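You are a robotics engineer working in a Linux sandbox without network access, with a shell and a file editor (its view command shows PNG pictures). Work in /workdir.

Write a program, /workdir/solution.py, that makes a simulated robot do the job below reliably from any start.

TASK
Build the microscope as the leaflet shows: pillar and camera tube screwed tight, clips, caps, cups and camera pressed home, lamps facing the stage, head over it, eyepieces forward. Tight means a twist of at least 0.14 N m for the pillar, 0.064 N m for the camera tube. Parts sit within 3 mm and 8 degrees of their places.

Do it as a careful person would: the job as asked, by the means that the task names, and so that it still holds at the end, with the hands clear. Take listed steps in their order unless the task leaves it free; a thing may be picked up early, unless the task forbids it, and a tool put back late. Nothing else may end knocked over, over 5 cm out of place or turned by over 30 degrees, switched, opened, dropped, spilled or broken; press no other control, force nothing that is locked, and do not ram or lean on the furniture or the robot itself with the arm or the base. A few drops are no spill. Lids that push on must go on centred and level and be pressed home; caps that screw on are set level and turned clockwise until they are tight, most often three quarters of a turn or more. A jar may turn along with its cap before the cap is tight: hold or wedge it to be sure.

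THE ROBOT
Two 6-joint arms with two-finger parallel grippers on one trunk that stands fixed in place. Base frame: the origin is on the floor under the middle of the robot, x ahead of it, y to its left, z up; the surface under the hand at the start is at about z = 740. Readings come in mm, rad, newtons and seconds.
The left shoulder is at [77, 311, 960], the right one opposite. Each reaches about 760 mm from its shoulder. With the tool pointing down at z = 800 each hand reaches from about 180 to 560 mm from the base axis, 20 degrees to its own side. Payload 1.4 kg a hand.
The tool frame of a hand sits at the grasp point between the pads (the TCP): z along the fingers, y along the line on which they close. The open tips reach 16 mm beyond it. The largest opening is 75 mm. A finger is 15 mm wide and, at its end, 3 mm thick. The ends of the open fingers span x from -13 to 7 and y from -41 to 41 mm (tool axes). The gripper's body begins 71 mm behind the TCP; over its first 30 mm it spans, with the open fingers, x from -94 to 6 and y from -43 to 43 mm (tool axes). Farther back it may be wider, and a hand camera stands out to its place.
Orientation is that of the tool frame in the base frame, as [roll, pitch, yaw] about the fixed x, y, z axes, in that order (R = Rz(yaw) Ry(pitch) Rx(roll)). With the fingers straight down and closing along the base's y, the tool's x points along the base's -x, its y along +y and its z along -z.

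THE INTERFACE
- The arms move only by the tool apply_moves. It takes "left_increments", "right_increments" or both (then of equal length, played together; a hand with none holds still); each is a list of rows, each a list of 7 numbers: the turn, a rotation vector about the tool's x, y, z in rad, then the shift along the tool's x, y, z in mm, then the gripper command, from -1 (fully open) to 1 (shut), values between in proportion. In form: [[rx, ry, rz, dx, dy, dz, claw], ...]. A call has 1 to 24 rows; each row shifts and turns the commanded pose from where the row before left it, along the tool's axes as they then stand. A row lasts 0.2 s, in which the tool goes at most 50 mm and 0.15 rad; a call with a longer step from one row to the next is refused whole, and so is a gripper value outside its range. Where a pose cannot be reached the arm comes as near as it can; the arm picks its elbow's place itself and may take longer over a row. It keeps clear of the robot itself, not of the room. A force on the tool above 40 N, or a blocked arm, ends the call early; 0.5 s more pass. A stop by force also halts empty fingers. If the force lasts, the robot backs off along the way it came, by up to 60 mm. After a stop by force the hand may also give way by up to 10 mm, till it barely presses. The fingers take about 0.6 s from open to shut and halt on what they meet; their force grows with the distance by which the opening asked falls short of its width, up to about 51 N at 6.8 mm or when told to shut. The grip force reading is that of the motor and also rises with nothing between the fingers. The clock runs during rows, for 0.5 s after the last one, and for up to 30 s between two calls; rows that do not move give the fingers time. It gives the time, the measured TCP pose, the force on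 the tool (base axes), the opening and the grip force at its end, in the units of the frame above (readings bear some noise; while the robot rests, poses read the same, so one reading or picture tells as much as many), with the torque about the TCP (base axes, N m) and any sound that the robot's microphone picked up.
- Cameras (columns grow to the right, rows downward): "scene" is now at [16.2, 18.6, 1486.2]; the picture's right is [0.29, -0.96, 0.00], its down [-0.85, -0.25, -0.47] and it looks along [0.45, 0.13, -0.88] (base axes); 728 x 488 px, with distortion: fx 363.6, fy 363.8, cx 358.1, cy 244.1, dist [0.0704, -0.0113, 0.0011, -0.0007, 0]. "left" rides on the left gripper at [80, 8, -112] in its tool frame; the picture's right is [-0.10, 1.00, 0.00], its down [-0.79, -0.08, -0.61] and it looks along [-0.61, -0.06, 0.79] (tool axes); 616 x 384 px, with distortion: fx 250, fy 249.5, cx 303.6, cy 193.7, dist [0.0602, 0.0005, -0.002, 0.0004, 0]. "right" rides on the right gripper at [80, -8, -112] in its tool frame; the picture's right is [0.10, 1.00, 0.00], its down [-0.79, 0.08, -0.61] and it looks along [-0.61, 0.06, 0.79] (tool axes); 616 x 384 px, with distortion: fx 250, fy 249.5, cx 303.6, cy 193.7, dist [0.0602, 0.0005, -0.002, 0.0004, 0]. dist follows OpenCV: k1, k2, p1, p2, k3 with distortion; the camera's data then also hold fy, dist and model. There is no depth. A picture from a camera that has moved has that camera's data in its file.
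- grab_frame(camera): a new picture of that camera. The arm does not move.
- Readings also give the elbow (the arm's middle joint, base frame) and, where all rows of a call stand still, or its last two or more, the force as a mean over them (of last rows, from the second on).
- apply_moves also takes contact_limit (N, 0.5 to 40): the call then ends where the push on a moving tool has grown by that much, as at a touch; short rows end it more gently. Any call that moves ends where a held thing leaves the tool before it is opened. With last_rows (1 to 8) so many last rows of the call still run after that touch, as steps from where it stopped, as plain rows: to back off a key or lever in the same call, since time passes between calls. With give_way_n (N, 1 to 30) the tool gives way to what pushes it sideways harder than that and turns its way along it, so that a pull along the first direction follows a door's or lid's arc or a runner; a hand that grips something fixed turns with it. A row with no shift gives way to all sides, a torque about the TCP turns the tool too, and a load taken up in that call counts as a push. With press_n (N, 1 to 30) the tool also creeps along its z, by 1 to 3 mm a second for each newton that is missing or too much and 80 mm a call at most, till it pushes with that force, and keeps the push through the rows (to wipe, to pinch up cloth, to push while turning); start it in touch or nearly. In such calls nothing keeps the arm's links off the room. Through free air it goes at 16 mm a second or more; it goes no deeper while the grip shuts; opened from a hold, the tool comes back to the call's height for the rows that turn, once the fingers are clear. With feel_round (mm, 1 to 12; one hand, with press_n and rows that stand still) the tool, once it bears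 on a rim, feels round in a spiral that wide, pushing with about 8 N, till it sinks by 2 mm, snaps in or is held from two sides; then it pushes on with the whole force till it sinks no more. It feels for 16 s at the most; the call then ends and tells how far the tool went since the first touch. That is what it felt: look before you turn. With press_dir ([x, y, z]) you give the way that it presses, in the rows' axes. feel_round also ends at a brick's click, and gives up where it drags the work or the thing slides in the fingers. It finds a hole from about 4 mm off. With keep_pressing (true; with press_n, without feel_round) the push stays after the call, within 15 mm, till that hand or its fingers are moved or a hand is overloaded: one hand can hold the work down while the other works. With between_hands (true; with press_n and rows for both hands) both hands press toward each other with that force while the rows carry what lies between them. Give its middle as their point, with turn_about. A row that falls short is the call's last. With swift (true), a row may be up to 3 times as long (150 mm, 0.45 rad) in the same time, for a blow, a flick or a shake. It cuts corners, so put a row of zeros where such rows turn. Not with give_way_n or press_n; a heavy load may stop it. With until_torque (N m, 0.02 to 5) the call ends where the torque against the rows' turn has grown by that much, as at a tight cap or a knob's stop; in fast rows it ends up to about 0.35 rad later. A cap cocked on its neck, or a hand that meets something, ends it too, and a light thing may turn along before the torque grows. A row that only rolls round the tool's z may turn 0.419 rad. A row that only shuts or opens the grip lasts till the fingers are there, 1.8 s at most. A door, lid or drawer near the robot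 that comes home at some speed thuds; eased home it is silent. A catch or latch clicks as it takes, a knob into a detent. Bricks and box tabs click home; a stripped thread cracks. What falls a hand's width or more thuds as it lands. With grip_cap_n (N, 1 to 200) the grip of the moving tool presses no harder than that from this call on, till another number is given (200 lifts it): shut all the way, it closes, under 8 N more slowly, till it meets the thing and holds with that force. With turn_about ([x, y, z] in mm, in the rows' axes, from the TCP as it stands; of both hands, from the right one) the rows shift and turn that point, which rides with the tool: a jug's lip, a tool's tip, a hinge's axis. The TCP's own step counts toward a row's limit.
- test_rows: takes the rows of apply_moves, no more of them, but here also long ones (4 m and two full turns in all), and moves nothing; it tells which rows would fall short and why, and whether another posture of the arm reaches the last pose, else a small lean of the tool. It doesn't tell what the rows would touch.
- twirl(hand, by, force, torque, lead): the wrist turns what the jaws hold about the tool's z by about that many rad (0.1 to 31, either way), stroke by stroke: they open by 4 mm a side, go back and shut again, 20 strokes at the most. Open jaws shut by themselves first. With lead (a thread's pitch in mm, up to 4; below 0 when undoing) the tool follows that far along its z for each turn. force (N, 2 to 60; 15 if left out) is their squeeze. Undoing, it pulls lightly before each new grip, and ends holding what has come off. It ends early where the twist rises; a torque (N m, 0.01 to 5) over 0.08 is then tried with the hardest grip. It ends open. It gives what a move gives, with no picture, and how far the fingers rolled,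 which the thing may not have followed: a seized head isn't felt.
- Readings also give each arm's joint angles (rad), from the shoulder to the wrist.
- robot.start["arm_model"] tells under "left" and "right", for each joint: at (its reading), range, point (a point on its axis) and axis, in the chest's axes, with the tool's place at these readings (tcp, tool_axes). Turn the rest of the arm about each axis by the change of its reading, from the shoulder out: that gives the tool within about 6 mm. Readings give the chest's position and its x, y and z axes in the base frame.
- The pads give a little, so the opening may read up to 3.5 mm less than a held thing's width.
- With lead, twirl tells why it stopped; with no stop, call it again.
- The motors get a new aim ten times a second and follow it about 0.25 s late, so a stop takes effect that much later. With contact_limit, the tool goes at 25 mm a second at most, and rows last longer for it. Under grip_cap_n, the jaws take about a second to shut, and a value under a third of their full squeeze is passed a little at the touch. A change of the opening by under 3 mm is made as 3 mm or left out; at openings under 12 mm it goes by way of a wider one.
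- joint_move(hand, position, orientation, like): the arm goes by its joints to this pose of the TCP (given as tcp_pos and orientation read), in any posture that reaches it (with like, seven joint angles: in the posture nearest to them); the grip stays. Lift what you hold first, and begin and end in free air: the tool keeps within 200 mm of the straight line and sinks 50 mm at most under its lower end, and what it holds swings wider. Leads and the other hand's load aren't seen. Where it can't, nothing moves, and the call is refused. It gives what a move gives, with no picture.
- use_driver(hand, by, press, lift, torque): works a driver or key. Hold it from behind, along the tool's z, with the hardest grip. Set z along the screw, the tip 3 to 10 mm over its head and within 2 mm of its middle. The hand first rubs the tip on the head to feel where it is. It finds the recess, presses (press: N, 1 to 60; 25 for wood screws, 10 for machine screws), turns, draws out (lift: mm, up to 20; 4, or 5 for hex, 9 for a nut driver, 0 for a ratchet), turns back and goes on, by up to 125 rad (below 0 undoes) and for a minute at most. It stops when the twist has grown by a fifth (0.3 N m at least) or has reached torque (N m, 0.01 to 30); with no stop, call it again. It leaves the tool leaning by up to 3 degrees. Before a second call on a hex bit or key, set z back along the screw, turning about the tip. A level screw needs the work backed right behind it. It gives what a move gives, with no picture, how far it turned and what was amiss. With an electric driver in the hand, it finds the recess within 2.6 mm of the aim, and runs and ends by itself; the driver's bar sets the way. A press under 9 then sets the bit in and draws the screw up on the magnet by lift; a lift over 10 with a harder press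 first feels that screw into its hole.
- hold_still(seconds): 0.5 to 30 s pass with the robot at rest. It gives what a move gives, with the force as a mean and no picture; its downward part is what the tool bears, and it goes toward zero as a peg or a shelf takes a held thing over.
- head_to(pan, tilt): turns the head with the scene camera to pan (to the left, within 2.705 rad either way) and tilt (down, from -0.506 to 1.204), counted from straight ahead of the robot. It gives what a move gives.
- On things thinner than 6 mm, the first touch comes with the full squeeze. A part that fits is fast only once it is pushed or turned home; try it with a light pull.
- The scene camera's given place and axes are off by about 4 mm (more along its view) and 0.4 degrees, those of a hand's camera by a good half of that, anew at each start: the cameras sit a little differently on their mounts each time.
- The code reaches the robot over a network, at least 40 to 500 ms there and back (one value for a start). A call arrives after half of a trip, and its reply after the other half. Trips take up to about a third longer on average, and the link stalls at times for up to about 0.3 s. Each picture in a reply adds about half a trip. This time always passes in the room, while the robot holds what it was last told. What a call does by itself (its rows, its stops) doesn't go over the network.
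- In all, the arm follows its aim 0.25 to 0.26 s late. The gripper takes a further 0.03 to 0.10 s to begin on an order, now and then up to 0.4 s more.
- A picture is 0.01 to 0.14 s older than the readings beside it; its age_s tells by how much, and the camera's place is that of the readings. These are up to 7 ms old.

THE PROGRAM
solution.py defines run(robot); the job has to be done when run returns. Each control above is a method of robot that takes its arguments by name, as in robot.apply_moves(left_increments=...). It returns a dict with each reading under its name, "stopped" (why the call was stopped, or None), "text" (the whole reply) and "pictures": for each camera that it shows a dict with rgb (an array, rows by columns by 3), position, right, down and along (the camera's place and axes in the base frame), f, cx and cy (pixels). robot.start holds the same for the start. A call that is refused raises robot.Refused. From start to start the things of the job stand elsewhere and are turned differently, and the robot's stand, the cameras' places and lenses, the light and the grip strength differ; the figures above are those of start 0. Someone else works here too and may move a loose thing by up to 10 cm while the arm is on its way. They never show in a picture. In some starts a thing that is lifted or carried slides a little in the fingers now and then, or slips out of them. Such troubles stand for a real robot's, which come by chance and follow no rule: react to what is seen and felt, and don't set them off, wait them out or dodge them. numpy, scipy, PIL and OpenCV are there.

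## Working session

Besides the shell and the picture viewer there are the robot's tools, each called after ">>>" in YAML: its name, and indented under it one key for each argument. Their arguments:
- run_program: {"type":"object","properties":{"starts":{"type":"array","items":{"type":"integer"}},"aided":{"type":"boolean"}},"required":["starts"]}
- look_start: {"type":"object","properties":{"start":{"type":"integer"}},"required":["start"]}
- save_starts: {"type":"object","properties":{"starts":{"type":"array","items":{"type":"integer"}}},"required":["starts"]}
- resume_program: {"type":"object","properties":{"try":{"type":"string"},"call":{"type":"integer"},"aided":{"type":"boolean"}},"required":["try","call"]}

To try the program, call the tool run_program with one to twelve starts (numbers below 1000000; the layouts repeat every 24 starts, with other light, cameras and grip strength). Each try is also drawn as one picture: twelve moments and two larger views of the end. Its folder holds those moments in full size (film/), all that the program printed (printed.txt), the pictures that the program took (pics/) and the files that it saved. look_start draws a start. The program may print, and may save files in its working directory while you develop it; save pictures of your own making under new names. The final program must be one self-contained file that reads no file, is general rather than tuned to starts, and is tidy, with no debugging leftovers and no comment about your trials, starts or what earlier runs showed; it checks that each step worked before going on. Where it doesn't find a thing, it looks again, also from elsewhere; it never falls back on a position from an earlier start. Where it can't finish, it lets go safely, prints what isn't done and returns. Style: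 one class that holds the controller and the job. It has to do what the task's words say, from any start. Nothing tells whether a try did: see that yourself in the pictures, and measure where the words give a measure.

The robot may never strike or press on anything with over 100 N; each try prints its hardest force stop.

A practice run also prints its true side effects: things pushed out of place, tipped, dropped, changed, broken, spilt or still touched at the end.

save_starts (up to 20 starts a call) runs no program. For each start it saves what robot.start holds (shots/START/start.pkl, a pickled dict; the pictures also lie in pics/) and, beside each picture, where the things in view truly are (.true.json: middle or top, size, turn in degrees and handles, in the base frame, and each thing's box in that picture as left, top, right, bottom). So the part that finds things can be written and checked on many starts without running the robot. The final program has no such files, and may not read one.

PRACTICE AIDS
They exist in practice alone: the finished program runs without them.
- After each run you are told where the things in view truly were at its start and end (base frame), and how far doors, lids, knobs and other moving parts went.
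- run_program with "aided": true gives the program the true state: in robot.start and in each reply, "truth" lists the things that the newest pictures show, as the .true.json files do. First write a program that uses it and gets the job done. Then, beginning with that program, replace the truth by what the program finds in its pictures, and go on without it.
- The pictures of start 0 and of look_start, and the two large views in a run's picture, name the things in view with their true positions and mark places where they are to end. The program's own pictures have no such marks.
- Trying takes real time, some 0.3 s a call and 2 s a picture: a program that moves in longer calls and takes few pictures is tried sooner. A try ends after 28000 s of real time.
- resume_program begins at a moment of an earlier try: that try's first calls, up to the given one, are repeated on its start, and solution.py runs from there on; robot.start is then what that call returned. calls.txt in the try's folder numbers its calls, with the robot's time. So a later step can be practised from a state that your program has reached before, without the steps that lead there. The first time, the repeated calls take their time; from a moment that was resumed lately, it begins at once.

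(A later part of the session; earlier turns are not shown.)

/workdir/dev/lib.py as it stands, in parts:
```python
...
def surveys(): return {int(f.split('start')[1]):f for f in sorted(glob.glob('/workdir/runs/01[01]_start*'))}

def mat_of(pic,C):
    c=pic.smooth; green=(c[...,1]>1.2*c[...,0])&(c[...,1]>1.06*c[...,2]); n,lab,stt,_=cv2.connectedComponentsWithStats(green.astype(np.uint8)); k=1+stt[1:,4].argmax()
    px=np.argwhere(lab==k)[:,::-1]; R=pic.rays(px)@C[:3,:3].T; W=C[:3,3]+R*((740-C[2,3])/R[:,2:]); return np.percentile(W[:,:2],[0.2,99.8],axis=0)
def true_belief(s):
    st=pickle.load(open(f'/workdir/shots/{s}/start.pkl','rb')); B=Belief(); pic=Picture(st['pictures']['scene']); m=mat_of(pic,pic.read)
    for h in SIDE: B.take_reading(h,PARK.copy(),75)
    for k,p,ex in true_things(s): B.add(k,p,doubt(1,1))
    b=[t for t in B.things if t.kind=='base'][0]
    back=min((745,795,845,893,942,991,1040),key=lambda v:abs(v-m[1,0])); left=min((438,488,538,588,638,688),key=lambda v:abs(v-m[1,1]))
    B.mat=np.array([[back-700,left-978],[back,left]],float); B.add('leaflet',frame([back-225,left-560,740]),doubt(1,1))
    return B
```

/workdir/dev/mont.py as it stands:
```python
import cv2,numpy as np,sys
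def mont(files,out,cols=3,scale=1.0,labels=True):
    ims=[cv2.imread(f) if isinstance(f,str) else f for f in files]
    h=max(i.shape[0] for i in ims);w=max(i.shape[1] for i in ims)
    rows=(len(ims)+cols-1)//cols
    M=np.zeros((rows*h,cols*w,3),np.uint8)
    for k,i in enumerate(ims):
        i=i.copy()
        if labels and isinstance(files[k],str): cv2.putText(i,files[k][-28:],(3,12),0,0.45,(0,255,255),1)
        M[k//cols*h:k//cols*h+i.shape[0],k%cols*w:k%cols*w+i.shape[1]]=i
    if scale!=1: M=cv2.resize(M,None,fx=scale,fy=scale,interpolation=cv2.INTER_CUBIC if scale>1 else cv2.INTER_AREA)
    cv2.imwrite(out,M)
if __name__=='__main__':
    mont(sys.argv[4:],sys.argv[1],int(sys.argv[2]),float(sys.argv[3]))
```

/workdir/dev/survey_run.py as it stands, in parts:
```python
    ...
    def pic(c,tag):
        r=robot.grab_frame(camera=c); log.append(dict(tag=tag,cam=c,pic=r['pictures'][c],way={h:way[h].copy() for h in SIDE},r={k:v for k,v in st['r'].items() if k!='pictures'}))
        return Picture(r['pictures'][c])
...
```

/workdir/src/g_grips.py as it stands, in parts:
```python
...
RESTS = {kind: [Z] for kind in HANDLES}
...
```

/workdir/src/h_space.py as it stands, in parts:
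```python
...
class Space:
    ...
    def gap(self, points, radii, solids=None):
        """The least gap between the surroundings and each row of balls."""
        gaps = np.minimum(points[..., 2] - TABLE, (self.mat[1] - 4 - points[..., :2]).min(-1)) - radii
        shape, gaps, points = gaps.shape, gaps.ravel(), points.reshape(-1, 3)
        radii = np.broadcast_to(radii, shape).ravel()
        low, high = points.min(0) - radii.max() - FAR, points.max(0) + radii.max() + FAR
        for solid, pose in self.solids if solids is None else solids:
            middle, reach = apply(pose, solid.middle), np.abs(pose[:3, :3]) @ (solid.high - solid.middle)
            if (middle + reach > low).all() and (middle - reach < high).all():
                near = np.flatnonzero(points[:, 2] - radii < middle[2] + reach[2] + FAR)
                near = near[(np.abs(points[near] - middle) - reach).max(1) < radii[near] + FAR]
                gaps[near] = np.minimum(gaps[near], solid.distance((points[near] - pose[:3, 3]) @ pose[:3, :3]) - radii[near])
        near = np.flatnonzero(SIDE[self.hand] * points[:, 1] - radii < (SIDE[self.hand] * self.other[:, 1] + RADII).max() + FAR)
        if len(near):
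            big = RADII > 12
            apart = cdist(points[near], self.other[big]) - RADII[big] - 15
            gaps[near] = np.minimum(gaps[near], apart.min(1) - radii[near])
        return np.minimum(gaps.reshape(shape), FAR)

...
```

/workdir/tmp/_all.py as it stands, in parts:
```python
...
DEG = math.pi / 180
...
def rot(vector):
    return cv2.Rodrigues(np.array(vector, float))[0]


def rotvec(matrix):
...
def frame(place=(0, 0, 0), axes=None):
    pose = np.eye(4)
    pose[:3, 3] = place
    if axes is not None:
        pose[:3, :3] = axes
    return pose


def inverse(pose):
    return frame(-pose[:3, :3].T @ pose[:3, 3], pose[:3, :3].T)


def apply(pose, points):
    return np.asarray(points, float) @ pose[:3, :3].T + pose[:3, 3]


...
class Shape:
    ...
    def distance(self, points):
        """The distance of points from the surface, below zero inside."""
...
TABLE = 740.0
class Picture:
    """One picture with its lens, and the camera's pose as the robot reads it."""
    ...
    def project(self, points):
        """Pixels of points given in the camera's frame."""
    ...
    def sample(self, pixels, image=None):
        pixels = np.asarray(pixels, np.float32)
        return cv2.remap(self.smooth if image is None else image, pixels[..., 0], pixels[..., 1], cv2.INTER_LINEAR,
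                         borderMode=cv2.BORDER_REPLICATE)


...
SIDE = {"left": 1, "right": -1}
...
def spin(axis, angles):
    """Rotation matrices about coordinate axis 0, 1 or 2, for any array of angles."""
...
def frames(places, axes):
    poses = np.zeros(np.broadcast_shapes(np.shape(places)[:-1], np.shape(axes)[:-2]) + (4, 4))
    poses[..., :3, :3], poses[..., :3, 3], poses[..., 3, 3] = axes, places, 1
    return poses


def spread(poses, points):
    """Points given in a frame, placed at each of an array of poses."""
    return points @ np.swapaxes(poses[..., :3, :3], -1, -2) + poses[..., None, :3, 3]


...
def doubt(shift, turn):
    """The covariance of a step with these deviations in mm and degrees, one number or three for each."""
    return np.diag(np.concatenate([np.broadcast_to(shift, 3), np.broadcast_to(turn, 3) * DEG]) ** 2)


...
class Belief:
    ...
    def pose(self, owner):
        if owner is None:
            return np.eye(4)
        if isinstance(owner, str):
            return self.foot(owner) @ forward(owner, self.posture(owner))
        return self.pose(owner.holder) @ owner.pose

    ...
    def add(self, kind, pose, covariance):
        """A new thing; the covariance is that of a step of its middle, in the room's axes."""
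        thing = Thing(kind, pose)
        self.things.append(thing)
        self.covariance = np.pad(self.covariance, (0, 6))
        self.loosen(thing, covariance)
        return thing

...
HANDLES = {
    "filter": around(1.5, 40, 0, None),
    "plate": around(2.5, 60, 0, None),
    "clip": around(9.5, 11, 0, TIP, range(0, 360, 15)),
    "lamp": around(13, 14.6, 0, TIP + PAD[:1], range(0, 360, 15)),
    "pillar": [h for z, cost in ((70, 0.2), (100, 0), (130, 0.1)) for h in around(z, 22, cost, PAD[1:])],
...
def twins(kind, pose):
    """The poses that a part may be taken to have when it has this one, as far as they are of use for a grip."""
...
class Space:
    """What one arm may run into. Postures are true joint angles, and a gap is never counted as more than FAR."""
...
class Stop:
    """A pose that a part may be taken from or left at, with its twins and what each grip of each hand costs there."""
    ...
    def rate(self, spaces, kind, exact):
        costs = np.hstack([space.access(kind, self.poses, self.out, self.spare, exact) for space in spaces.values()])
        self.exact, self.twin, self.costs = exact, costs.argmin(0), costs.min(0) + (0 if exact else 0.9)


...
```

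```bash
cd /workdir && cat > dev/t22.py <<'EOF'
from lib import *
for s in map(int,sys.argv[1:]):
    B=true_belief(s); out=[]
    for t in B.things:
        if t.kind not in HANDLES: continue
        sp={h:Space(B,h,[t]) for h in SIDE}; st=Stop(twins(t.kind,t.pose),25*Z); n=[]
        for ex in (False,True): st.rate(sp,t.kind,ex); n.append(np.isfinite(st.costs).sum())
        if n[1]<3:
            m=apply(t.pose,t.shape.middle); near=min(((o.shape.distance(apply(inverse(o.pose)@t.pose,t.shape.sparse)).min().round(),o.kind) for o in B.things if o is not t))
            out.append('%s %s wall %d up%s ik%d ok%d near%s'%(t.kind,m.round().astype(int),B.mat[1,1]-m[1],t.pose[2,:3].round(1),*n,'%d %s'%near))
    print(s,' | '.join(out),flush=True)
EOF
export OMP_NUM_THREADS=1 OPENBLAS_NUM_THREADS=1; python dev/t22.py $(seq 0 23)
```

```text
0 lamp [461 598 748] wall 40 up[-1.  0.  0.] ik95 ok1 near43 wide tray | clip [226 595 745] wall 43 up[1. 0. 0.] ik79 ok0 near5 wide tray
1 
2 
3 lamp [359 533 748] wall 5 up[-1.  0.  0.] ik162 ok0 near39 lamp
4 lamp [500 449 749] wall 39 up[-1.  0.  0.] ik138 ok0 near6 wide tray
5 head [ 776 -157  802] wall 795 up[0. 0. 1.] ik0 ok0 near-1 leaflet | clip [598 529 745] wall 109 up[1. 0. 0.] ik34 ok0 near35 sleeve
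6 head [ 738 -299  772] wall 837 up[0.  0.9 0.5] ik43 ok1 near55 small tray | clip [394 471 750] wall 67 up[1. 0. 0.] ik108 ok0 near1 wide tray
7 head [ 637 -248  772] wall 736 up[0.  0.9 0.5] ik9 ok0 near1 small tray
8 lamp [571 284 748] wall 354 up[-1.  0.  0.] ik108 ok0 near0 leaflet | head [ 812 -232  802] wall 870 up[0. 0. 1.] ik19 ok0 near84 cap | clip [488 498 745] wall 140 up[1. 0. 0.] ik71 ok0 near0 wide tray | cap [ 718 -132  748] wall 770 up[0. 0. 1.] ik1 ok0 near78 small tray
9 clip [660 492 745] wall 96 up[1. 0. 0.] ik21 ok0 near82 arm
10 head [ 648 -169  802] wall 657 up[0. 0. 1.] ik5 ok1 near50 base | clip [637 404 745] wall 84 up[1. 0. 0.] ik14 ok2 near78 arm
11 head [ 680 -107  772] wall 645 up[0.  0.9 0.5] ik28 ok1 near-2 leaflet
12 lamp [665 212 748] wall 326 up[-1.  0.  0.] ik85 ok0 near36 leaflet | sleeve [562 531 775] wall 7 up[0. 0. 1.] ik85 ok0 near25 lamp | clip [683 407 745] wall 131 up[1. 0. 0.] ik13 ok1 near86 arm | camera [663 -21 758] wall 559 up[0. 0. 1.] ik10 ok0 near32 leaflet
13 clip [464 565 745] wall 73 up[1. 0. 0.] ik51 ok0 near33 wide tray | tube [ 625 -230  755] wall 868 up[-1.  0.  0.] ik20 ok0 near22 small tray | camera [ 731 -164  758] wall 802 up[0. 0. 1.] ik0 ok0 near2 leaflet
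14 head [ 639 -107  802] wall 645 up[0. 0. 1.] ik8 ok1 near22 small tray | clip [680 166 745] wall 372 up[1. 0. 0.] ik42 ok0 near16 leaflet
15 
16 lamp [507 503 751] wall 35 up[-1.  0.  0.] ik157 ok0 near-2 wide tray | lamp [610 516 748] wall 22 up[-1.  0.  0.] ik45 ok0 near7 sleeve | head [ 745 -190  782] wall 728 up[-1.  0.  0.] ik2 ok0 near-2 leaflet | clip [444 513 748] wall 25 up[1. 0. 0.] ik77 ok0 near-1 wide tray
17 lamp [340 617 748] wall 21 up[-1.  0.  0.] ik152 ok0 near46 wide tray | clip [623 607 745] wall 31 up[1. 0. 0.] ik39 ok0 near51 sleeve
18 clip [296 262 745] wall 376 up[1. 0. 0.] ik41 ok0 near34 wide tray | cap [664 -61 748] wall 699 up[0. 0. 1.] ik4 ok0 near43 leaflet
19 lamp [584 164 748] wall 474 up[-1.  0.  0.] ik159 ok0 near9 base | clip [552 586 745] wall 52 up[1. 0. 0.] ik35 ok0 near64 wide tray
20 
21 clip [254 251 750] wall 287 up[1. 0. 0.] ik74 ok0 near1 wide tray
22 clip [336 504 745] wall 34 up[1. 0. 0.] ik50 ok2 near15 wide tray | clip [669 379 745] wall 159 up[1. 0. 0.] ik10 ok0 near78 arm | tube [471 185 755] wall 353 up[-1.  0.  0.] ik36 ok0 near6 lamp
23 
```

```bash
cd /workdir && cat > dev/t23.py <<'EOF'
from lib import *
F=pickle.load(open('tmp/surveyfit.pkl','rb')); ims=[]
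for s,i in ((4,0),(8,0),(5,0),(7,0),(4,5),(7,6),(5,6),(3,6)):
    e=[e for e in pickle.load(open(surveys()[s]+'/log.pkl','rb')) if 'pic' in e]; p0=Picture(e[0]['pic']); m=mat_of(p0,F[s]['cams'][0]); p=Picture(e[i]['pic']); C=F[s]['cams'][i]
    im=(255*(p.rgb[...,::-1]/255.)**0.7).astype(np.uint8); im=cv2.resize(im,None,fx=2,fy=2,interpolation=cv2.INTER_CUBIC)
    for d,c in ((0,(0,0,255)),(30,(0,255,0)),(60,(255,0,0))):
        for P in (np.linspace([0,m[1,1]+d,0],[1000,m[1,1]+d,0],60),np.linspace([m[1,0]+d,m[1,1]+d,740],[m[1,0]+d,m[1,1]+d,1300],20),np.linspace([m[0,0],m[1,1]+d,740],[m[1,0],m[1,1]+d,740],30)):
            for u in p.project(apply(inverse(C),P)): cv2.circle(im,(int(u[0]*2+.5),int(u[1]*2+.5)),1,c,-1)
    ims.append(im[:760,230:610] if i==0 else cv2.resize(im,(380,237)) if 0 else cv2.resize(cv2.rotate(im,cv2.ROTATE_90_CLOCKWISE),(380,610),interpolation=cv2.INTER_AREA))
mont(ims,'tmp/m.png',4)
EOF
python dev/t23.py
```

```text
(no output)
```

View /workdir/tmp/m.png

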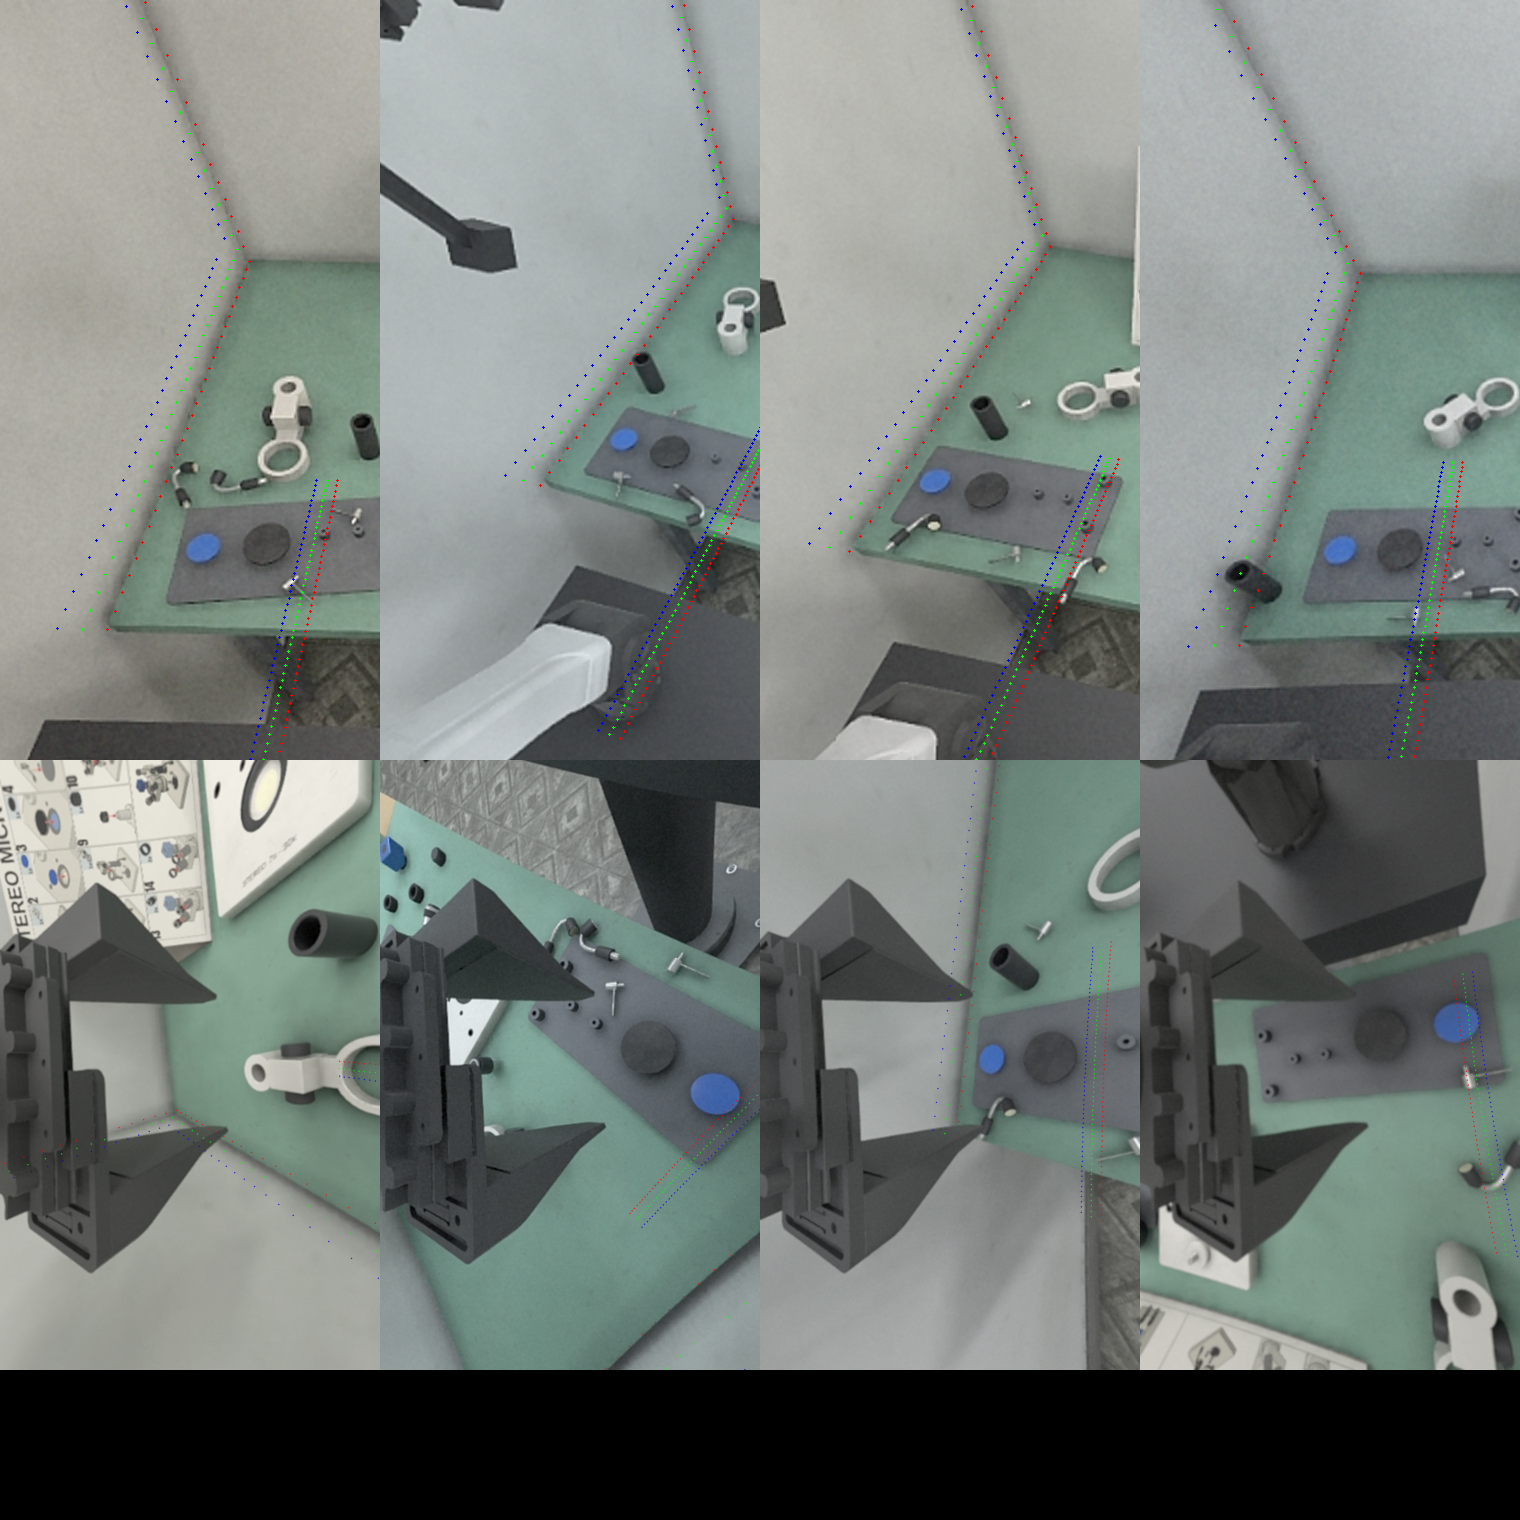

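```bash
cd /workdir && sed -i 's/(self.mat\[1\] - 4 - points/(self.mat[1] + 8 - points/' src/h_space.py
cat >> dev/lib.py <<'EOF'
def leaflet_of(pic,C,mat):
    c=pic.smooth; green=((c[...,1]>1.2*c[...,0])&(c[...,1]>1.06*c[...,2])).astype(np.float32); white=(c.min(2)>1.0*np.median(c[green>0][:,1])).astype(np.float32)*(1-green)
    L=rot(38*DEG*Y); ys=np.linspace(-210,210,22); zs=np.linspace(10,120,6)
    def rim(d): return np.array([(0,y,d) for y in ys]+[(0,w*(218-d),z) for z in zs for w in(1,-1)])@L.T
    g=np.mgrid[mat[1,0]-290:mat[1,0]-160:4,mat[:,1].mean()-200:mat[:,1].mean()+200:6,-9:9.1:1.5].reshape(3,-1).T
    P=inverse(C)@frames(np.c_[g[:,:2],np.full(len(g),TABLE)],spin(2,g[:,2]*DEG))
    sc=sum((pic.sample(pic.project(spread(P,rim(d))),white)+pic.sample(pic.project(spread(P,rim(-d))),green)).mean(1) for d in (4,9))
    return C@P[sc.argmax()],sc.max()/4
EOF
python - <<'EOF'
s=open('/workdir/dev/lib.py').read()
s=s.replace("B.add('leaflet',frame([back-225,left-560,740]),doubt(1,1))","B.add('leaflet',leaflet_of(pic,pic.read,B.mat)[0],doubt(1,1))")
open('/workdir/dev/lib.py','w').write(s)
EOF
cat > dev/t24.py <<'EOF'
from lib import *
for s in range(24):
    B=true_belief(s); p=B.things[-1].pose; print(s,(p[:2,3]-[B.mat[0,0],B.mat[:,1].mean()]).round(),round(rotvec(p)[2]/DEG),end='; ')
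EOF
python dev/t24.py;  python dev/t22.py $(seq 0 23)
```

```text
0 [478.  70.] 3; 1 [466. -86.] 4; 2 [470.  64.] -6; 3 [418. 124.] -2; 4 [ 410. -170.] -6; 5 [470.  34.] -3; 6 [410. 118.] 9; 7 [410. 124.] -2; 8 [446. 124.] -7; 9 [470.  40.] -1; 10 [502.  10.] 1; 11 [510. -74.] 0; 12 [478. -86.] 0; 13 [486.  28.] 2; 14 [490. -74.] 2; 15 [486.  10.] -1; 16 [494.  -8.] 1; 17 [486.  58.] 3; 18 [474.  -8.] 3; 19 [494.  -2.] 1; 20 [478.  16.] -1; 21 [410. 124.] -5; 22 [470.  10.] -4; 23 [490.  34.] 0; 0 clip [226 595 745] wall 43 up[1. 0. 0.] ik79 ok0 near5 wide tray
1 
2 
3 lamp [359 533 748] wall 5 up[-1.  0.  0.] ik162 ok0 near39 lamp | arm [563 384 763] wall 154 up[0. 0. 1.] ik143 ok0 near-2 leaflet
4 eyepiece [529 -53 763] wall 541 up[0. 0. 1.] ik53 ok0 near8 leaflet | pillar [ 643 -321  824] wall 809 up[0. 0. 1.] ik69 ok0 near0 small tray | camera [504   8 758] wall 480 up[0. 0. 1.] ik90 ok0 near-2 leaflet
5 head [ 776 -157  802] wall 795 up[0. 0. 1.] ik0 ok0 near67 pillar | clip [598 529 745] wall 109 up[1. 0. 0.] ik34 ok0 near35 sleeve
6 arm [595 259 763] wall 279 up[0. 0. 1.] ik54 ok0 near22 leaflet | head [ 738 -299  772] wall 837 up[0.  0.9 0.5] ik43 ok2 near55 small tray | clip [394 471 750] wall 67 up[1. 0. 0.] ik108 ok0 near1 wide tray
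7 arm [605 235 763] wall 253 up[0. 0. 1.] ik160 ok0 near33 leaflet | head [ 637 -248  772] wall 736 up[0.  0.9 0.5] ik9 ok0 near1 small tray | eyepiece [534 118 763] wall 370 up[0. 0. 1.] ik54 ok0 near21 leaflet
8 lamp [571 284 748] wall 354 up[-1.  0.  0.] ik108 ok0 near21 leaflet | arm [711 498 763] wall 140 up[0. 0. 1.] ik54 ok0 near58 leaflet | head [ 812 -232  802] wall 870 up[0. 0. 1.] ik19 ok0 near84 cap | clip [488 498 745] wall 140 up[1. 0. 0.] ik71 ok0 near0 wide tray | cap [ 718 -132  748] wall 770 up[0. 0. 1.] ik1 ok0 near78 small tray
9 clip [660 492 745] wall 96 up[1. 0. 0.] ik21 ok0 near82 arm
10 head [ 648 -169  802] wall 657 up[0. 0. 1.] ik5 ok1 near50 base | clip [637 404 745] wall 84 up[1. 0. 0.] ik14 ok2 near78 arm
11 head [ 680 -107  772] wall 645 up[0.  0.9 0.5] ik28 ok1 near14 leaflet
12 lamp [665 212 748] wall 326 up[-1.  0.  0.] ik85 ok0 near42 leaflet | clip [683 407 745] wall 131 up[1. 0. 0.] ik13 ok1 near86 arm | camera [663 -21 758] wall 559 up[0. 0. 1.] ik10 ok0 near35 leaflet
13 clip [464 565 745] wall 73 up[1. 0. 0.] ik51 ok0 near33 wide tray | tube [ 625 -230  755] wall 868 up[-1.  0.  0.] ik20 ok0 near22 small tray | camera [ 731 -164  758] wall 802 up[0. 0. 1.] ik0 ok0 near74 tube
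14 head [ 639 -107  802] wall 645 up[0. 0. 1.] ik8 ok1 near22 small tray | clip [680 166 745] wall 372 up[1. 0. 0.] ik42 ok0 near26 leaflet
15 
16 lamp [507 503 751] wall 35 up[-1.  0.  0.] ik157 ok0 near-2 wide tray | lamp [610 516 748] wall 22 up[-1.  0.  0.] ik45 ok0 near7 sleeve | head [ 745 -190  782] wall 728 up[-1.  0.  0.] ik2 ok0 near-2 small tray | clip [444 513 748] wall 25 up[1. 0. 0.] ik77 ok0 near-1 wide tray
17 lamp [340 617 748] wall 21 up[-1.  0.  0.] ik152 ok1 near46 wide tray | clip [623 607 745] wall 31 up[1. 0. 0.] ik39 ok0 near51 sleeve
18 clip [296 262 745] wall 376 up[1. 0. 0.] ik41 ok0 near34 wide tray | cap [664 -61 748] wall 699 up[0. 0. 1.] ik4 ok0 near52 leaflet
19 lamp [584 164 748] wall 474 up[-1.  0.  0.] ik159 ok0 near9 base | clip [552 586 745] wall 52 up[1. 0. 0.] ik35 ok0 near64 wide tray
20 
21 arm [556 262 763] wall 276 up[0. 0. 1.] ik279 ok0 near-2 leaflet | clip [254 251 750] wall 287 up[1. 0. 0.] ik74 ok0 near1 wide tray
22 clip [669 379 745] wall 159 up[1. 0. 0.] ik10 ok0 near78 arm | tube [471 185 755] wall 353 up[-1.  0.  0.] ik36 ok0 near6 lamp
23 
```

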